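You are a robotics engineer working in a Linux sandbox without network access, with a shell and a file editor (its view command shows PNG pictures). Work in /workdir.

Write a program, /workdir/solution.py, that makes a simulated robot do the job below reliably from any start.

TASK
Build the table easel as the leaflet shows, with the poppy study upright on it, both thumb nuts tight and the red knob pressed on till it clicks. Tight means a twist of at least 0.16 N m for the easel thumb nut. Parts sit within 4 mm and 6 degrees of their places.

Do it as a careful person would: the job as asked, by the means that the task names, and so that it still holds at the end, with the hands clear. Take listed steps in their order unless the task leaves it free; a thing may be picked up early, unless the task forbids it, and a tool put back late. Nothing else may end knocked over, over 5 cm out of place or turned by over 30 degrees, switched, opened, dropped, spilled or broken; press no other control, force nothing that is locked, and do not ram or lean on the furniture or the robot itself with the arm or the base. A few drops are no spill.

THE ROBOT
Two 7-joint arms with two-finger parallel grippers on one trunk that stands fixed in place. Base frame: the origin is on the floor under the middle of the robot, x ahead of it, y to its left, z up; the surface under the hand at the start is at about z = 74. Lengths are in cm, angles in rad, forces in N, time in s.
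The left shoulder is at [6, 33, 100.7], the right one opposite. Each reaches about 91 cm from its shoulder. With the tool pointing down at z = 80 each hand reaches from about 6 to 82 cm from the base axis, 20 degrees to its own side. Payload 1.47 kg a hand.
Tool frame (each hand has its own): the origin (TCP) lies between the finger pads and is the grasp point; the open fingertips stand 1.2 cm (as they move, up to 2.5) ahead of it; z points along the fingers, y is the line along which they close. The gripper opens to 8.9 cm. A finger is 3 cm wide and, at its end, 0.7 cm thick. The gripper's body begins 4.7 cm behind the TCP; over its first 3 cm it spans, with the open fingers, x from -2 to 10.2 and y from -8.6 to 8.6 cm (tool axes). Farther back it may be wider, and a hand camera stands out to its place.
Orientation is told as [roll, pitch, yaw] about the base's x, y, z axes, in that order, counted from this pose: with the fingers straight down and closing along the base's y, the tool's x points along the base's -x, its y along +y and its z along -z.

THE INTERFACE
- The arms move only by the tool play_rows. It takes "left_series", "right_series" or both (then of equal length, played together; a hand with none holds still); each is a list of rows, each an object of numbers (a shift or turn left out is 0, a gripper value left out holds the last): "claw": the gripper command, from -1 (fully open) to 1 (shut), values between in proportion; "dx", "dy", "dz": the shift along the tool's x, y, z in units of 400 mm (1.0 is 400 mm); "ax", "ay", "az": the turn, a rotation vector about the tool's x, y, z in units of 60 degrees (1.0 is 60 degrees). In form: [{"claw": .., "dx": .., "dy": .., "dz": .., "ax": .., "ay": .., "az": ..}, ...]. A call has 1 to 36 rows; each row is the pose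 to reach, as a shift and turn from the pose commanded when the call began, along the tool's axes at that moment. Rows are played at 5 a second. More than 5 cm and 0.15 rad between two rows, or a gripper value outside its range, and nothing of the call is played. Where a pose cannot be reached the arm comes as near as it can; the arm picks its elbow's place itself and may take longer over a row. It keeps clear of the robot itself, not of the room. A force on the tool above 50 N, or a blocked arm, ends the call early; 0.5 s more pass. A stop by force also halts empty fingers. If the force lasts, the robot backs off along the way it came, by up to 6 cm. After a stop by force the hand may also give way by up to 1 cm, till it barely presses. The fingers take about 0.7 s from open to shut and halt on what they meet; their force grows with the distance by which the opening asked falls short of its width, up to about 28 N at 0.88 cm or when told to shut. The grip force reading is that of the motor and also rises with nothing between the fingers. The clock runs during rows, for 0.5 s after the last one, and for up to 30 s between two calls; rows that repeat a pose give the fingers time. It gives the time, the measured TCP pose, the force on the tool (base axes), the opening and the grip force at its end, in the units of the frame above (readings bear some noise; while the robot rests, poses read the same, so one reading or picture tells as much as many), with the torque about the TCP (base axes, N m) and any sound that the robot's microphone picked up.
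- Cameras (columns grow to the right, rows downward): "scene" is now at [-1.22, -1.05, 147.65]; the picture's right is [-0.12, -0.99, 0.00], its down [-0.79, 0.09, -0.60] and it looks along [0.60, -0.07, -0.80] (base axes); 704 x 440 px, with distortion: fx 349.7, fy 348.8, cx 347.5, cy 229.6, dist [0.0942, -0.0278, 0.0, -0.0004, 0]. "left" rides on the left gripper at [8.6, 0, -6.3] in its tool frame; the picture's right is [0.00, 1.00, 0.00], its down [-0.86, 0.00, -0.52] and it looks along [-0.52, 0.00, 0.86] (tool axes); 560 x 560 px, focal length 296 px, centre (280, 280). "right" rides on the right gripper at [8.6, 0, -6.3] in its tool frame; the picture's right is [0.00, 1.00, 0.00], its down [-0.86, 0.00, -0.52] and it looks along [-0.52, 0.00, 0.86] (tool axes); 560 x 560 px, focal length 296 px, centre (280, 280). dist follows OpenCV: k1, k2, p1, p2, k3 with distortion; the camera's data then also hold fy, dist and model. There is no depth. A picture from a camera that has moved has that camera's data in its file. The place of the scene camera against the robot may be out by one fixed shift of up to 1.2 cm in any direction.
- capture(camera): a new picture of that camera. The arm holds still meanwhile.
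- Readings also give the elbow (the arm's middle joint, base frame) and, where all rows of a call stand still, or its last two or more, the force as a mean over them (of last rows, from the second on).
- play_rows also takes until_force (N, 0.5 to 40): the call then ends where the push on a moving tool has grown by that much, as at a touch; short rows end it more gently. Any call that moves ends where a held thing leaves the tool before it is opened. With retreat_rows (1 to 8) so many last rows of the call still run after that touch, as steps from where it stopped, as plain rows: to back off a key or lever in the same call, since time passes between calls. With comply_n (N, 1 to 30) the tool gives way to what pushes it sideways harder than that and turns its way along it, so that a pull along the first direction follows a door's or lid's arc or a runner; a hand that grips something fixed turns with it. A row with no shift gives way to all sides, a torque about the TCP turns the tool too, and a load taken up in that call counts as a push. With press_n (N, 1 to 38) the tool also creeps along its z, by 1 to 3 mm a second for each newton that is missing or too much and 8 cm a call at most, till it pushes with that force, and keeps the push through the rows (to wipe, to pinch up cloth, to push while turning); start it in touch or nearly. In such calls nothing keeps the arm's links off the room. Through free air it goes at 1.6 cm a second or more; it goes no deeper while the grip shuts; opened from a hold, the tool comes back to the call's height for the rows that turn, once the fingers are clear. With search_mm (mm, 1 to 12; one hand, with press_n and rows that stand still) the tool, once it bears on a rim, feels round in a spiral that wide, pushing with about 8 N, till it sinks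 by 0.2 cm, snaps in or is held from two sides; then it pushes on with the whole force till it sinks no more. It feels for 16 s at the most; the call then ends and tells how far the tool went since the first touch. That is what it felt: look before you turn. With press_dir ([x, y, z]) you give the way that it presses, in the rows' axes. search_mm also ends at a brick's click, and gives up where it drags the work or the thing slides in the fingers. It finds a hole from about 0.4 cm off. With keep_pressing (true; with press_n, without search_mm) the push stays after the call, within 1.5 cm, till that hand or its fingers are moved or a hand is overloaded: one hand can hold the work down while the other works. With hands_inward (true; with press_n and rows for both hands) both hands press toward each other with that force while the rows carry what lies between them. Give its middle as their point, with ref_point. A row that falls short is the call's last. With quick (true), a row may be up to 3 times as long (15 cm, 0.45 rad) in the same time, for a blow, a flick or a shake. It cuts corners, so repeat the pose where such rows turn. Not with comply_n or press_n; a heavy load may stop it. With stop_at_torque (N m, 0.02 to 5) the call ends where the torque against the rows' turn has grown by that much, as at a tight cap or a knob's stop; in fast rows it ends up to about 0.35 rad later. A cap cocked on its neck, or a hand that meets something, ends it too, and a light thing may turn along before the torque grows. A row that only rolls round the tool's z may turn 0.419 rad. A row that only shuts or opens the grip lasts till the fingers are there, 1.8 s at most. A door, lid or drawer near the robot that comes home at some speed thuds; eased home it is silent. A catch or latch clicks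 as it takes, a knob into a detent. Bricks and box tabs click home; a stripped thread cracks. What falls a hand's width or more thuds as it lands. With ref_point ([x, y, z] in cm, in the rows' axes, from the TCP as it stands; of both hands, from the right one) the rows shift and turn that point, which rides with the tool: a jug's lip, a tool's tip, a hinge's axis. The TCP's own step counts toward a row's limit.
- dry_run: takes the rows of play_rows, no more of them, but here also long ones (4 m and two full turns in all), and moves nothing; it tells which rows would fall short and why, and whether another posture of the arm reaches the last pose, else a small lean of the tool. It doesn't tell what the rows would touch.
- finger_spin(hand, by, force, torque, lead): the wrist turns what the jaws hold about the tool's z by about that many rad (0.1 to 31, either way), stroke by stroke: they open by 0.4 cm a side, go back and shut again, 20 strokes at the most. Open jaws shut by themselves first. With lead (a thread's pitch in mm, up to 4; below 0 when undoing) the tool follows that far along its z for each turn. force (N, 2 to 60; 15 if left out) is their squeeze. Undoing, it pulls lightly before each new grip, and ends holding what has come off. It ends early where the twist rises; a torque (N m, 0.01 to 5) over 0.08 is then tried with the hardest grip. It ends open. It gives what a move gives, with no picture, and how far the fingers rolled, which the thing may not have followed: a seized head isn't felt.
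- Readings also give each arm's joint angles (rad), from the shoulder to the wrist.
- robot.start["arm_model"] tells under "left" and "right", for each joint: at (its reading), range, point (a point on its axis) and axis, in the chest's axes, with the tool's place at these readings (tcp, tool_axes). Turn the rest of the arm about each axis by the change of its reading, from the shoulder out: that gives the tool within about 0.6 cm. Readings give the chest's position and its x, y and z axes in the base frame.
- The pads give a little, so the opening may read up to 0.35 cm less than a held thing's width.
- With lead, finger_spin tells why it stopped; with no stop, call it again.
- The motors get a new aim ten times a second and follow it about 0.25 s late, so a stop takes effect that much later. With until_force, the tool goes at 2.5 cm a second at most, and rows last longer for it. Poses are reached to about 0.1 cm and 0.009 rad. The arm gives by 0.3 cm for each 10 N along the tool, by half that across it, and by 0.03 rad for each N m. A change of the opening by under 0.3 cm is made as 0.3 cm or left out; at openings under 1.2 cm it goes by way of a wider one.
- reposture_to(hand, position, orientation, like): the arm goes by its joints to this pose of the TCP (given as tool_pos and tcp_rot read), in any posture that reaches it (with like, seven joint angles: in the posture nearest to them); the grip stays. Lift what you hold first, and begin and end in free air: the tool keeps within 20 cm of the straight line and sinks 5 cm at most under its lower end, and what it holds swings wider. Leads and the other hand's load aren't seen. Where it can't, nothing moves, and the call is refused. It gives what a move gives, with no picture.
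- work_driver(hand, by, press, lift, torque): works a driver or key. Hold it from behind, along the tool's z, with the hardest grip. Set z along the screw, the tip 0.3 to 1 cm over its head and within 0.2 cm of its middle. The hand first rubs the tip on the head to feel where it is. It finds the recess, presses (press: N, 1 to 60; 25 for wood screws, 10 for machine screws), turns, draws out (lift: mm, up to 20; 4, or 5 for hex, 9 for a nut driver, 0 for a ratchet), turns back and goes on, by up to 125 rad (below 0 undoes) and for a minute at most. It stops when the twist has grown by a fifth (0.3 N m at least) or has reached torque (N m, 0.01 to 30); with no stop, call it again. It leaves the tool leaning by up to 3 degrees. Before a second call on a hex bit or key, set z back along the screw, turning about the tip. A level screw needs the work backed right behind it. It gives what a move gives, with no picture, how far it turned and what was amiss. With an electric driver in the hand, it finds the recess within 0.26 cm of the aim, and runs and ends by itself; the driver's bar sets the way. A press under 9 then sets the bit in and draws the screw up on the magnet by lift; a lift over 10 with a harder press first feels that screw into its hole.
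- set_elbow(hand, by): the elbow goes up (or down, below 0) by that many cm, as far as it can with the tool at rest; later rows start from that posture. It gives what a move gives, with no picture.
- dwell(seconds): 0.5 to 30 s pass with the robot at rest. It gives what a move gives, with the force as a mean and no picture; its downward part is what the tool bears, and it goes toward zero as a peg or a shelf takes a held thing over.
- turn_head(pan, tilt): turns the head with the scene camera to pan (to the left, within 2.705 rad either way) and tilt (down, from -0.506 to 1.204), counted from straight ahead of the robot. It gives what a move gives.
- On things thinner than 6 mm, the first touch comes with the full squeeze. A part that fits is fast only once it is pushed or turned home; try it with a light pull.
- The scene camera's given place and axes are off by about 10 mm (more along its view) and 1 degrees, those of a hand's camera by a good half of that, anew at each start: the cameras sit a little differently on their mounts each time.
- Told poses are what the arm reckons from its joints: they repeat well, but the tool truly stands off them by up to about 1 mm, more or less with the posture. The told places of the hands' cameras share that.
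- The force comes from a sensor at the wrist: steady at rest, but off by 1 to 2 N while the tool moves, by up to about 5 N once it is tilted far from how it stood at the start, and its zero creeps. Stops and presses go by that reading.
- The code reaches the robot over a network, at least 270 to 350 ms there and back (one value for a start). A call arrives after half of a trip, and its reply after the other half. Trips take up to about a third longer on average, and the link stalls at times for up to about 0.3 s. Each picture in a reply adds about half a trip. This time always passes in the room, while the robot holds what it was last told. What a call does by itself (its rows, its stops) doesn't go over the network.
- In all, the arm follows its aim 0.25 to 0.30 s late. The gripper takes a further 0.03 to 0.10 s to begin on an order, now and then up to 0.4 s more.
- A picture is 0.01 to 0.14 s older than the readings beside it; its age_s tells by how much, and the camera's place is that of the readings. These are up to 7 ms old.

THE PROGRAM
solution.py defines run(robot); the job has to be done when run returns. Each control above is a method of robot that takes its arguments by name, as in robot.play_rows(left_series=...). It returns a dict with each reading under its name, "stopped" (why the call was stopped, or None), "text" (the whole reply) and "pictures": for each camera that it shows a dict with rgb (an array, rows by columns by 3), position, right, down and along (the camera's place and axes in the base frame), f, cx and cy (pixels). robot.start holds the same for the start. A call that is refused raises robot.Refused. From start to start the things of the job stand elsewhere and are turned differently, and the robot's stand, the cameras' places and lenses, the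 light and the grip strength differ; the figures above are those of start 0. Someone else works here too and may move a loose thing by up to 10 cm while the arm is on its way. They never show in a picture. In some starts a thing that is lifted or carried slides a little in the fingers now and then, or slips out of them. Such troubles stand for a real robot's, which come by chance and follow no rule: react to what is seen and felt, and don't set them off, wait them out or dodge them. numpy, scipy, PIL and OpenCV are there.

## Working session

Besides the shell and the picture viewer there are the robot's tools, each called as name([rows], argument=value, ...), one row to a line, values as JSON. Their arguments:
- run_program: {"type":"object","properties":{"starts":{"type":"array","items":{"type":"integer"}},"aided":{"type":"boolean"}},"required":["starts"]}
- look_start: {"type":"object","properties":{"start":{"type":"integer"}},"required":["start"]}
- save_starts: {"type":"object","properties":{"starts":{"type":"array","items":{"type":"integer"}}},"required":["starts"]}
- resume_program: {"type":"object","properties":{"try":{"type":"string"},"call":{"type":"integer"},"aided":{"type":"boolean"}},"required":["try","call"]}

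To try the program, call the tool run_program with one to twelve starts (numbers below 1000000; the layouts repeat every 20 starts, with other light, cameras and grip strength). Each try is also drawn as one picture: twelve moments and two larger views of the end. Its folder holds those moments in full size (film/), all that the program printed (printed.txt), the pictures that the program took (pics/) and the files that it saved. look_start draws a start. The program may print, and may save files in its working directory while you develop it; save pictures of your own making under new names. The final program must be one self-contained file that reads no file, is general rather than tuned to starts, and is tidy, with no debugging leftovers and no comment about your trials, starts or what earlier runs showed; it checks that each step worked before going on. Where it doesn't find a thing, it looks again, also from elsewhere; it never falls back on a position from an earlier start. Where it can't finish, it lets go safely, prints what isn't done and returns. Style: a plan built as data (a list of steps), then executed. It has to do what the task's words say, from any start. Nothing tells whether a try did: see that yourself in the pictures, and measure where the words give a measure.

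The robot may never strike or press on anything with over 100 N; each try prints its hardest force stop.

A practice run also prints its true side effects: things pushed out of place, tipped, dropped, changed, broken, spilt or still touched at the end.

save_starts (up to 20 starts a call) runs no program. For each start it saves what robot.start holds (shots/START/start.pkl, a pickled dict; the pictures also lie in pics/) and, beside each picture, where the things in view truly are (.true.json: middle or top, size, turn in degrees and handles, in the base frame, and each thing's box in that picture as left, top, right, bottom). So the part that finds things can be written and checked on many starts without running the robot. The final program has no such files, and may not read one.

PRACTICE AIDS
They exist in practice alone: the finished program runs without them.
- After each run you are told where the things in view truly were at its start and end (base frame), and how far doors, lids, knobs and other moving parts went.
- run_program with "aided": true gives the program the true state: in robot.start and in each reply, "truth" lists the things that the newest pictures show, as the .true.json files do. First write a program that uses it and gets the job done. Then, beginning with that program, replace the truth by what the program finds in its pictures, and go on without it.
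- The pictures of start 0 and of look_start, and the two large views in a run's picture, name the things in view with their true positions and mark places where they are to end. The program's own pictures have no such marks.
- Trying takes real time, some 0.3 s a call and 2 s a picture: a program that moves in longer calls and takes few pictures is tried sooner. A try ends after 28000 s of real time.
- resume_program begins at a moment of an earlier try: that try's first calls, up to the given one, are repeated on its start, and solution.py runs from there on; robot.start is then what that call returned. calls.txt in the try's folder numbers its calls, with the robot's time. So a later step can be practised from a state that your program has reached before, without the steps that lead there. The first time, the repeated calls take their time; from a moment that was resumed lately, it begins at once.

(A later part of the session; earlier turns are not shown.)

View /workdir/v/s.png

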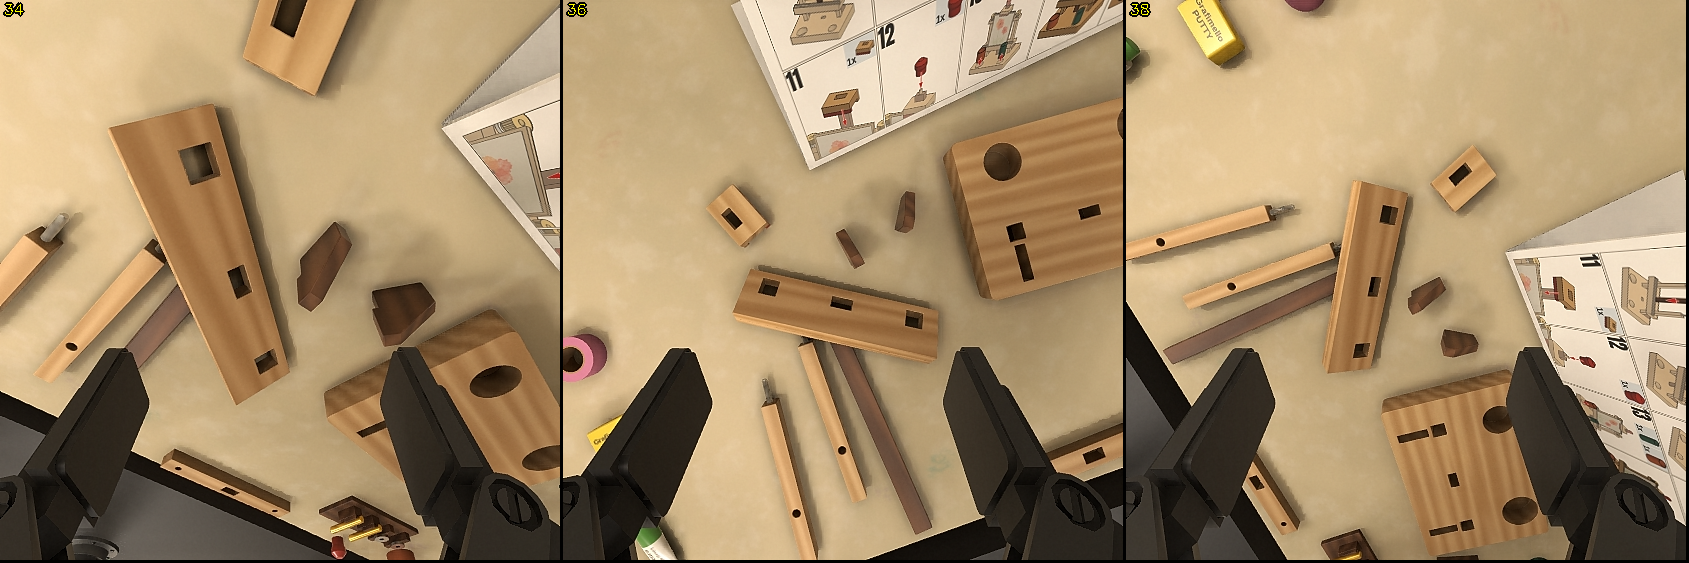

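```bash
cd /workdir; python3 - <<'E'
from rp import *
r=Replay('016_start25'); print([(e[0],e[1][:5],e[2].get('camera','')[:1]) for e in r.o if 520<e[0]<550])
ns=(522,530,529)+tuple(r.captures(539)[:2])+(r.captures(539)[5],)
ims=[cv2.imread(r.L[n][3]['file']) for n in ns]
tile(ims,'v/s.png',1700,[str(n) for n in ns])
E
```

```text
[(521, 'captu', 'r'), (522, 'captu', 'l'), (523, 'play_', ''), (524, 'play_', ''), (525, 'play_', ''), (526, 'play_', ''), (527, 'play_', ''), (528, 'play_', ''), (529, 'captu', 'l'), (530, 'captu', 'r'), (531, 'repos', ''), (532, 'captu', 'l'), (533, 'play_', ''), (534, 'play_', ''), (535, 'captu', 'l'), (536, 'play_', ''), (537, 'play_', ''), (538, 'captu', 'l'), (539, 'repos', ''), (540, 'repos', ''), (541, 'repos', ''), (542, 'repos', ''), (543, 'captu', 'l'), (544, 'captu', 'r'), (545, 'play_', ''), (546, 'captu', 'l'), (547, 'captu', 'r'), (548, 'play_', ''), (549, 'play_', '')]
```

View /workdir/v/s.png

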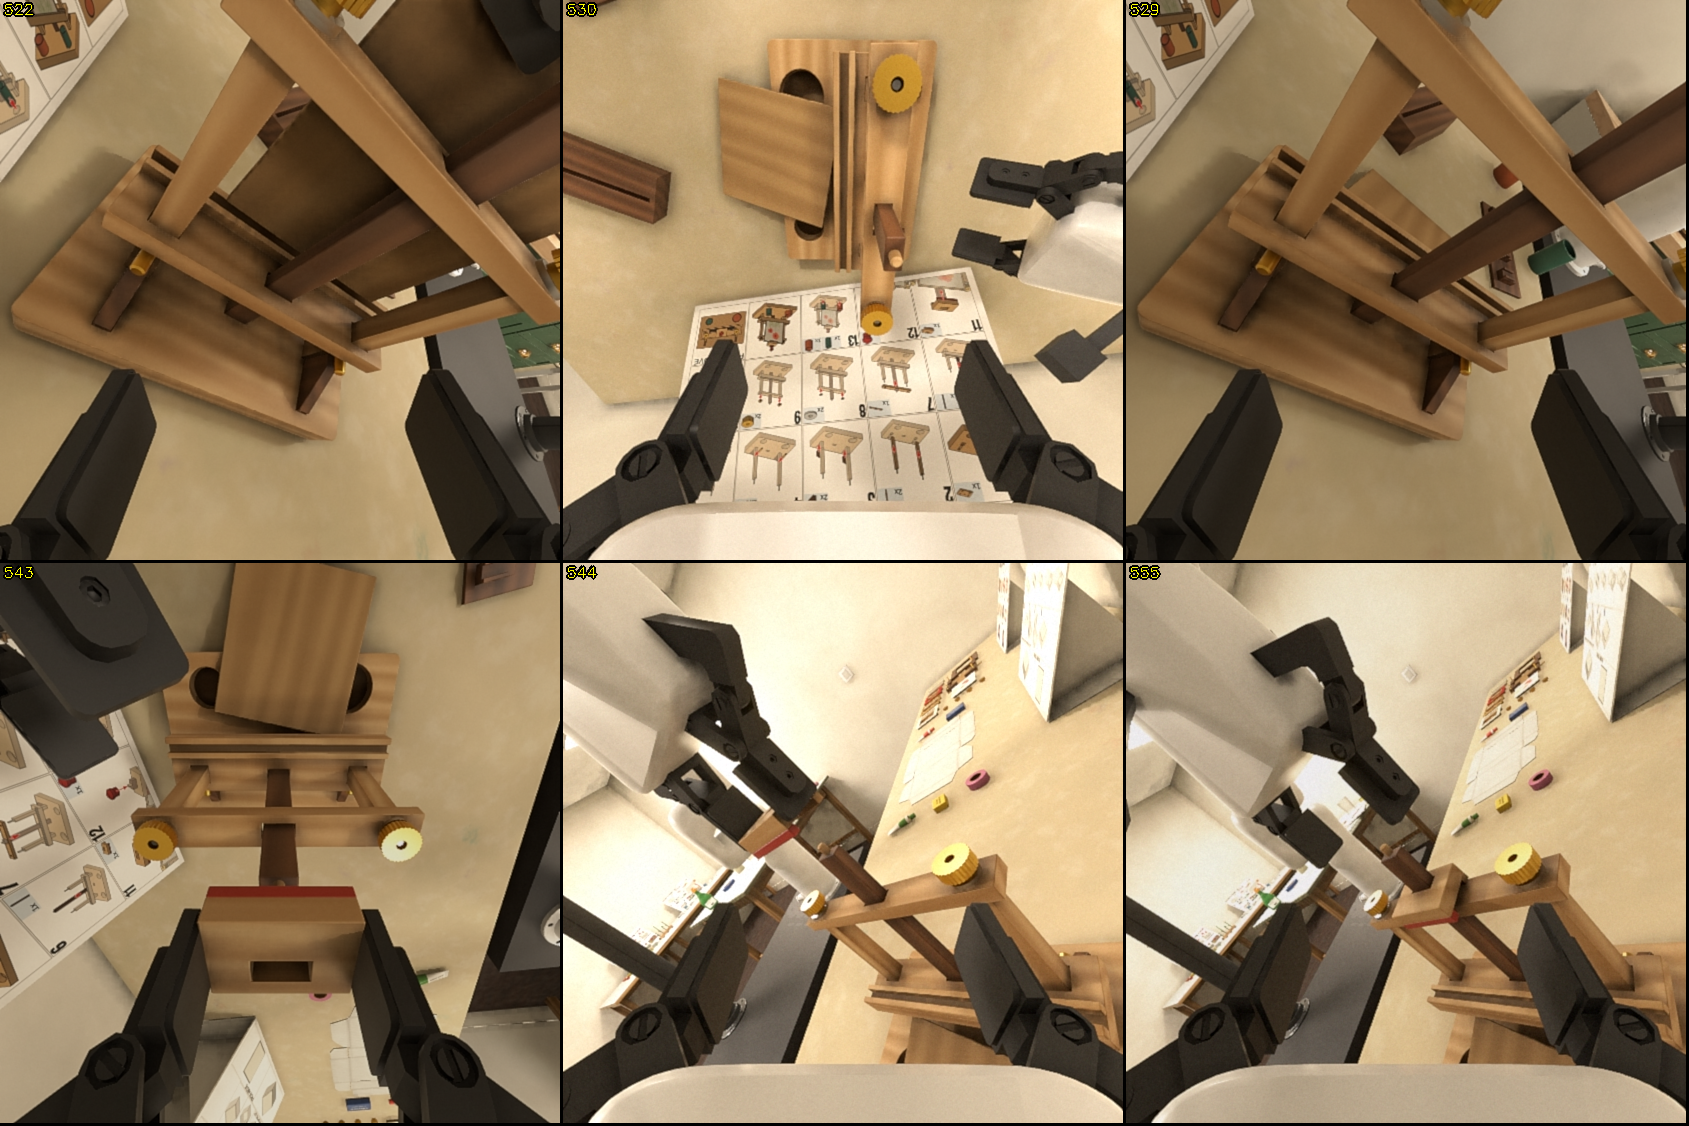

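```bash
cd /workdir; python3 st.py 016 brace 150 | cut -c1-150 | sed 's/ S.*//'; python3 st.py 016 "upright|mast|ledge" 190 | grep "F\|!!" | sed 's/ S-*0.*//' | cut -c1-200
```

```text
20 right b G:bral8 G:bral0 L4 p1.06/1.03 p0.90/0.87 p0.48/0.87 left-0.01
20 left br G:bral5 G:bral0 L3 p0.51/1.02 F[ 0.01 0.03 -1.89] p-0.00/0.42 left0.02
21 right b G:bral0 L3 p1.08/1.10 p0.90/0.92 p0.52/0.92 left0.00
21 left br G:bral4 G:bral0 L4 p1.03/1.06 p0.96/0.93 p0.45/0.87 left0.02
25 right b G:bral0 L3 p1.00/1.01 p0.93/0.91 p0.45/0.88 left0.03
25 left br G:bral4 G:bral0 L3 p0.45/1.03 F[-0.07 -0.14 -1.99] p0.00/0.39 left-0.01
28 right b G:bral0 L3 p0.63/1.10 p-0.02/0.57 F[ 0.48 0.89 -1.87] p0.01/0.42 left0.01
28 left br G:bral4 G:bral0 L4 p0.57/1.05 p0.55/0.58 p0.81/0.83 p0.49/0.92 left0.03
30 right b G:bral0 L2 p1.03/0.99 p0.92/0.86 p0.48/0.84 left-0.04
30 left br G:bral4 G:bral0 L3 p0.54/1.00 p0.02/0.56 F[ 0.19 1.09 -1.87] p-0.00/0.37 left-0.03
31 right b G:bral0 L5 p0.72/1.10 p0.37/0.48 p0.93/0.91 p0.52/0.88 left-0.04
31 left br G:bral0 L2 p0.49/0.98 p0.05/0.59 F[ 0.34 0.75 -1.85] p-0.00/0.39 left-0.01
35 right b G:bral0 L4 p0.49/1.00 F[ 0.05 0.08 -1.93] p0.00/0.38 left-0.02
35 left br G:bral4 G:bral0 L4 p0.51/0.99 p0.01/0.58 F[-0.03 -0.06 -1.91] p0.00/0.36 left-0.04
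37 right b G:bral0 L4 p0.59/1.11 F[ 0.24 0.99 -1.88] p0.00/0.44 left0.04
37 left br G:bral4 G:bral0 !!the base is not where it was L3 p0.48/1.04 F[-0.12 0. -1.96] p0.00/0.40 left0.00
38 right b G:bral0 L3 p1.04/1.04 p0.89/0.90 p0.48/0.91 left0.03
38 left br G:bral5 G:bral0 L4 p0.50/1.07 F[-0.03 0.04 -1.9 ] p-0.00/0.47 left0.07
39 right b G:bral0 L5 p0.73/1.11 p0.41/0.48 p0.89/0.87 p0.52/0.88 left-0.04
39 left br G:bral0 L4 p1.01/1.06 p0.91/0.95 p0.45/0.94 left0.09
20 right u G:uprl3 L3 p0.57/1.15 F[-0.03 0.17 -1.95] p-0.00/0.43 left0.03
25 mast G:masl3 L4 p1.06/1.06 L3 p0.53/1.01 p0.04/0.58 F[ 0.05 -0.02 -1.89] p-0.00/0.35 left-0.05
28 mast G:masr3 L4 p1.05/1.04 L4 p0.56/1.07 F[ 0.08 -0.04 -1.86] p-0.00/0.45 left0.05
30 left up G:uprl3 L3 p0.56/1.03 p0.00/0.57 F[-0.22 0.47 -1.93] p-0.00/0.35 left-0.05
30 mast G:masl0 L3 p1.10/1.11 L5 p0.10/1.08 F[ 0.04 0.07 -1.94] p0.01/0.84 left0.43 !!the mast is stuck on its way b8 !!the base is not where it was !!there is no free place for the !!there is no fr
31 ledge G:ledl4 !!the ledge slipped out of the f !!the ledge cannot be found !!the ledge cannot be found !!the ledge cannot be found
35 ledge G:ledl4 MISS G:ledl1 MISS G:ledl2 MISS G:ledl3 MISS G:ledl1 MISS G:ledl4 MISS G:ledl2 MISS G:ledl3 MISS !!no ledge could be taken up in  G:ledl1 MISS G:ledl4 MISS G:ledl2 MISS G:ledl3 MISS G
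37 right u G:uprl3 L2 p0.51/0.97 p0.04/0.56 F[-0.06 0.12 -1.96] p0.00/0.26 left-0.14
37 ledge G:ledr4 b3 L6 p1.06/1.03 p1.63/10.17 p0.04/9.44 left9.00 !!the ledge is stuck on its way G:ledl3 b8 b3 !!the ledge cannot be lined up G:ledl3 L13 p0.42/1.08 F[-0.13 -0.16 -1.93] p0.06/8.93 p
```

```bash
cd /workdir; cat > x2.py <<'E'
for g in KINDS["ledge"].grips:
    if g.width < 2: g.cost = 7
    elif g.cost < 1.2: g.cost = 0
Builder.drag = lambda self, track: (_ for _ in ()).throw(ValueError("enough"))
E
python3 mk.py base "" x2.py; python3 -c "import solution"; rm -f dbg.txt
```

```text
(no output)
```

run_program(starts=[32])

```text
start 32: the program ran to its end; ended at 38 s after 17 calls; force stops 0; side effects: none; picture: runs/017_start32/film.png
truly, at the start (base frame, cm): easel base middle [49.6, -8.5, 75.4], turned 86.0 degrees; easel upright middle [32.7, 29.0, 74.8], turned -95.0 degrees; easel brace middle [52.1, 15.1, 76.4], turned -82.0 degrees; shelf pin middle [29.2, -17.0, 76.0], turned -87.0 degrees; steel washer middle [29.5, -24.5, 75.6], turned -87.0 degrees; easel upright middle [37.3, 22.7, 74.8], turned -91.0 degrees; easel brace middle [53.8, 8.5, 76.4], turned -121.0 degrees; shelf pin middle [29.4, -20.8, 76.0], turned -87.0 degrees; steel washer middle [29.7, -28.3, 75.6], turned -87.0 degrees; easel ledge middle [33.8, 3.6, 75.1], turned 73.0 degrees; easel mast middle [34.2, 18.1, 74.5], turned -88.0 degrees; easel cross rail middle [23.3, -1.8, 74.6], turned 92.0 degrees; poppy study board middle [41.5, -31.4, 81.5], turned -106.0 degrees; top clamp middle [59.4, 24.7, 74.9], turned 22.0 degrees; small water pot middle [25.4, -36.6, 76.5], turned -60.0 degrees; brush beaker middle [54.0, -30.6, 77.1], turned 163.0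 degrees
truly, at the end (base frame, cm): easel base middle [49.6, -8.5, 75.4], turned 86.0 degrees; easel upright middle [32.7, 29.0, 74.8], turned -95.0 degrees; easel brace middle [52.1, 15.1, 76.4], turned -82.0 degrees; shelf pin middle [29.2, -17.0, 76.0], turned -87.0 degrees; steel washer middle [29.5, -24.5, 75.6], turned -87.0 degrees; easel upright middle [37.3, 22.7, 74.8], turned -91.0 degrees; easel brace middle [53.8, 8.5, 76.4], turned -121.0 degrees; shelf pin middle [29.4, -20.8, 76.0], turned -87.0 degrees; steel washer middle [29.7, -28.3, 75.6], turned -87.0 degrees; easel ledge middle [33.8, 3.6, 75.1], turned 73.0 degrees; easel mast middle [34.2, 18.1, 74.5], turned -88.0 degrees; easel cross rail middle [23.3, -1.8, 74.6], turned 92.0 degrees; poppy study board middle [41.5, -31.4, 81.5], turned -106.0 degrees; top clamp middle [59.4, 24.7, 74.9], turned 22.0 degrees; small water pot middle [25.4, -36.6, 76.5], turned -60.0 degrees; brush beaker middle [54.0, -30.6, 77.1], turned 163.0 degrees
crash: ValueError('enough')
done up to None t 37.6 wall 78
```

```bash
cd /workdir; cat > x2.py <<'E'
for g in KINDS["ledge"].grips:
    if g.width < 2: g.cost = 7
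    elif g.cost < 1.2: g.cost = 0
def _do(self, step):
    ledge = self.scene.every("ledge")[0]
    for k in range(2):
        self.shift_thing(ledge, self.handy(ledge.kind), Boxes.of(((-16, -16, 0), (16, 16, 9))).at(pose(ledge.T[:3, 3])))
Builder.do = _do
E
python3 mk.py base "" x2.py; python3 -c "import solution"; rm -f dbg.txt
```

```text
(no output)
```

run_program(starts=[32])

```text
start 32: the program ran to its end; ended at 89 s after 46 calls; force stops 0; side effects: none; picture: runs/018_start32/film.png
truly, at the start (base frame, cm): easel base middle [49.6, -8.5, 75.4], turned 86.0 degrees; easel upright middle [32.7, 29.0, 74.8], turned -95.0 degrees; easel brace middle [52.1, 15.1, 76.4], turned -82.0 degrees; shelf pin middle [29.2, -17.0, 76.0], turned -87.0 degrees; steel washer middle [29.5, -24.5, 75.6], turned -87.0 degrees; easel upright middle [37.3, 22.7, 74.8], turned -91.0 degrees; easel brace middle [53.8, 8.5, 76.4], turned -121.0 degrees; shelf pin middle [29.4, -20.8, 76.0], turned -87.0 degrees; steel washer middle [29.7, -28.3, 75.6], turned -87.0 degrees; easel ledge middle [33.8, 3.6, 75.1], turned 73.0 degrees; easel mast middle [34.2, 18.1, 74.5], turned -88.0 degrees; easel cross rail middle [23.3, -1.8, 74.6], turned 92.0 degrees; poppy study board middle [41.5, -31.4, 81.5], turned -106.0 degrees; top clamp middle [59.4, 24.7, 74.9], turned 22.0 degrees; small water pot middle [25.4, -36.6, 76.5], turned -60.0 degrees; brush beaker middle [54.0, -30.6, 77.1], turned 163.0 degrees
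truly, at the end (base frame, cm): easel base middle [49.6, -8.5, 75.4], turned 86.0 degrees; easel upright middle [32.7, 29.0, 74.8], turned -95.0 degrees; easel brace middle [52.1, 15.1, 76.4], turned -82.0 degrees; shelf pin middle [29.2, -17.0, 76.0], turned -87.0 degrees; steel washer middle [29.5, -24.5, 75.6], turned -87.0 degrees; easel upright middle [37.3, 22.7, 74.8], turned -91.0 degrees; easel brace middle [53.8, 8.5, 76.4], turned -121.0 degrees; shelf pin middle [29.4, -20.8, 76.0], turned -87.0 degrees; steel washer middle [29.7, -28.3, 75.6], turned -87.0 degrees; easel ledge middle [37.9, 9.1, 75.1], turned 0.0 degrees; easel mast middle [34.2, 18.1, 74.5], turned -88.0 degrees; easel cross rail middle [23.3, -1.8, 74.6], turned 92.0 degrees; poppy study board middle [41.5, -31.4, 81.5], turned -106.0 degrees; top clamp middle [59.4, 24.7, 74.9], turned 22.0 degrees; small water pot middle [25.4, -36.6, 76.5], turned -60.0 degrees; brush beaker middle [54.0, -30.6, 77.1], turned 163.0 degrees
done up to base t 88.9 wall 213
```

```bash
cd /workdir; ./lg.sh 018_start32 "STEP base" 30
```

```text
 17 37.8 ==== STEP base
 17 37.8 grasp ledge left 6 0.140 [32.844 0.749 76.489]
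 19 45.8 measured [[ledge [468] 0.990]] #1
 19 45.8 off by [0.046 0.004]
 22 50.3 still there 562 0.970 #2
 25 54.3 measured [[ledge [526] 0.950]] #3
 25 54.3 bounds 1
 25 54.3 in hand [ 0.004 -0.032 -0.045 0. 0.003 0.003]
 27 57.7 measured [[ledge [526] 0.900]] #4
 27 57.7 bounds 1
 27 57.7 in hand [-0.033 -0.029 -0.042 -0.005 0.004 0.003]
 29 62.6 left play_rows TOUCH 9 [-0.5 -0.2 1.6] opening 5.110
 31 65.2 grasp ledge left 18 0.020 [58.398 34.5 76.494]
 34 68.5 measured [[ledge [460] 0.970]] #5
 34 68.5 off by [0.050 0.006]
 37 73.5 still there 573 0.983 #6
 40 77.5 measured [[ledge [538] 0.980]] #7
 40 77.5 bounds 1
 40 77.5 in hand [ 0.038 -0.037 -0.077 -0.004 0.004 -0.004]
 42 80.5 measured [[ledge [540] 0.990]] #8
 42 80.5 bounds 1
 42 80.5 in hand [ 0.041 -0.036 -0.077 -0.004 0.004 -0.005]
 44 85.4 left play_rows TOUCH 9 [ 0.1 -0.2 -0.6] opening 5.070
 46 88.9 STATE base
```

```bash
cd /workdir; python3 st.py 016 "washer|nut|clamp|knob" 200;  grep "CLICK\|SPIN" runs/016_start25/dbg.txt | cut -c1-150; ./lg.sh 016_start39 "STEP right washer" 14 | cut -c1-150; python3 st.py 01[1-5] "knob|pot|beaker|study|clamp" 200
```

```text
25 right w G:wasl0 L2 p0.96/1.01 p0.42/0.70 left-0.12 S0.03 0.04 -0.05 0.00 0.00 0.00
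25 left wa G:wasl0 L4 p1.01/1.05 p0.31/0.69 left-0.02 S0.13 0.01 -0.03 0.00 0.00 -0.00
25 right t G:nutl0 L3 p0.65/1.13 S0.02 -0.04 -0.04 0.01 -0.00 0.00
25 left th G:nutr0 b3 b3 L2 p0.77/1.15 S0.12 0.02 -0.04 -0.00 0.01 -0.00
25 top cla G:clal3 L2 p1.08/1.01 p1.36/1.33 p0.88/0.87 left-0.41 S-0.00 0.13 -0.07 -0.02 0.01 -0.00
25 red kno G:knor0 b3 L3 p0.46/1.04 p0.01/1.50 p0.01/1.50 p0.01/1.50 p0.00/1.50 !!the knob does not click b3 L3 p0.19/1.07 p-0.01/1.50 p0.01/1.50 p0.02/1.50 p-0.00/1.50 !!the knob does not click L3 p0.15/0.89 p0
39 right w G:wasr0 L3 p1.24/1.13 p0.45/0.54 left-0.31 S0.02 -0.02 -0.09 -0.00 -0.00 0.00
39 left wa G:wasl0 !!there is no free place for the !!there is no free place for the !!there is no free place for the !!there is no free place for the
 455  780.3 SPIN [59.39 -3.4  96.61] 16.930 6 None
 456  840.1 SPIN [59.39 -3.45 96.29] 15.882 6 None
 457  875.6 SPIN [59.43 -3.33 96.23] 5.306 4 None
 482  974.6 SPIN [44.73 -1.18 96.79] 14.329 7 None
 483 1049.1 SPIN [44.97 -1.3  96.89] 12.409 7 None
 484 1115.1 SPIN [44.69 -1.07 96.85] 9.879 6 None
 578 1245.8 CLICK [ 51.99  -2.28 102.47] [-0.5 -0.6  0.6] None
 579 1248.4 CLICK [ 51.97  -2.3  102.46] [-0.2 -0.6  0.7] None
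 580 1250.5 CLICK [ 51.92  -2.36 102.45] [ 0.  -0.4  0.5] None
 581 1252.4 CLICK [ 51.9   -2.31 102.45] [ 0.  -0.5  0.1] None
 594 1267.8 CLICK [ 51.93  -2.21 102.48] [-0.2 -0.5  0.2] None
 595 1270.3 CLICK [ 51.91  -2.23 102.47] [-0.2 -0.3 -0.4] None
 596 1272.5 CLICK [ 51.77  -2.26 102.45] [-0.1 -0.4 -0.2] None
 597 1274.5 CLICK [ 51.82  -2.31 102.45] [ 0.1 -0.2 -0.2] None
 610 1290.2 CLICK [ 51.95  -2.24 102.46] [-0.2 -0.5  0.2] None
 611 1292.7 CLICK [ 51.96  -2.22 102.45] [-0.4 -0.4  0. ] None
 612 1294.8 CLICK [ 51.95  -2.38 102.45] [-0.4 -0.1  0.2] None
 613 1296.8 CLICK [ 51.98  -2.34 102.45] [-0.4 -0.2 -0.3] None
 629 1314.0 CLICK [ 52.1   -2.15 102.42] [-0.2 -0.2 -0.7] None
 630 1316.6 CLICK [ 52.15  -2.14 101.69] [-0.1 -0.5  9.4] None
 631 1318.8 CLICK [ 52.22  -2.09 101.5 ] [ 0.   0.1 -1.3] snap
 383 587.0 ==== STEP right washer
 383 587.0 grasp washer right 0 1.430 [ 37.379 -33.972 77.859]
 386 591.8 measured [[washer [43] 0.950]] #91
 386 591.8 off by [0.094 0.000]
 389 596.8 still there 56 0.964 #92
 392 600.2 measured [[washer [46] 1.000]] #93
 392 600.2 bounds 1
 392 600.2 in hand [-0.006 -0.009 -0.045 -0.001 -0.007 -0. ]
 392 600.2 seating right 0.980
 394 606.2 viewpoints 96 31 [2.854 3.011 3.097]
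 398 610.0 measured [[washer [47 8] 0.960] [upright [46 54] 0.850] [base [145 123] 0.920]] #94
 398 610.0 bounds 1
 398 610.0 in hand [-0.042 -0.005 -0.008 0. 0. 0. ]
 398 610.0 line up [[-0.014 -0.188 2.674]] [ 0.008 -0.008 -0. ]
9 poppy s G:stur6 L4 p0.97/0.95 p0.22/0.57 left-0.06 S-0.04 -0.08 -0.04 -0.01 -0.00 -0.01
9 top cla G:clal9 G:clar12 L2 p1.14/1.00 p1.18/1.26 p0.58/0.98 left-0.00 S-0.01 -0.12 -0.11 -0.07 0.02 -0.01
9 red kno G:knor0 L3 p1.12/2.37 S0.01 0.11 0.10 -0.01 0.01 0.00
9 water p G:potr1 L2 p0.99/1.05 p1.01/0.96 p0.49/0.85 left-0.04 S-0.01 0.01 -0.02 0.00 0.00 -0.00
9 brush b G:bear1 !!the beaker slipped out of the  !!the beaker cannot be found !!the beaker cannot be found !!the beaker cannot be found
```

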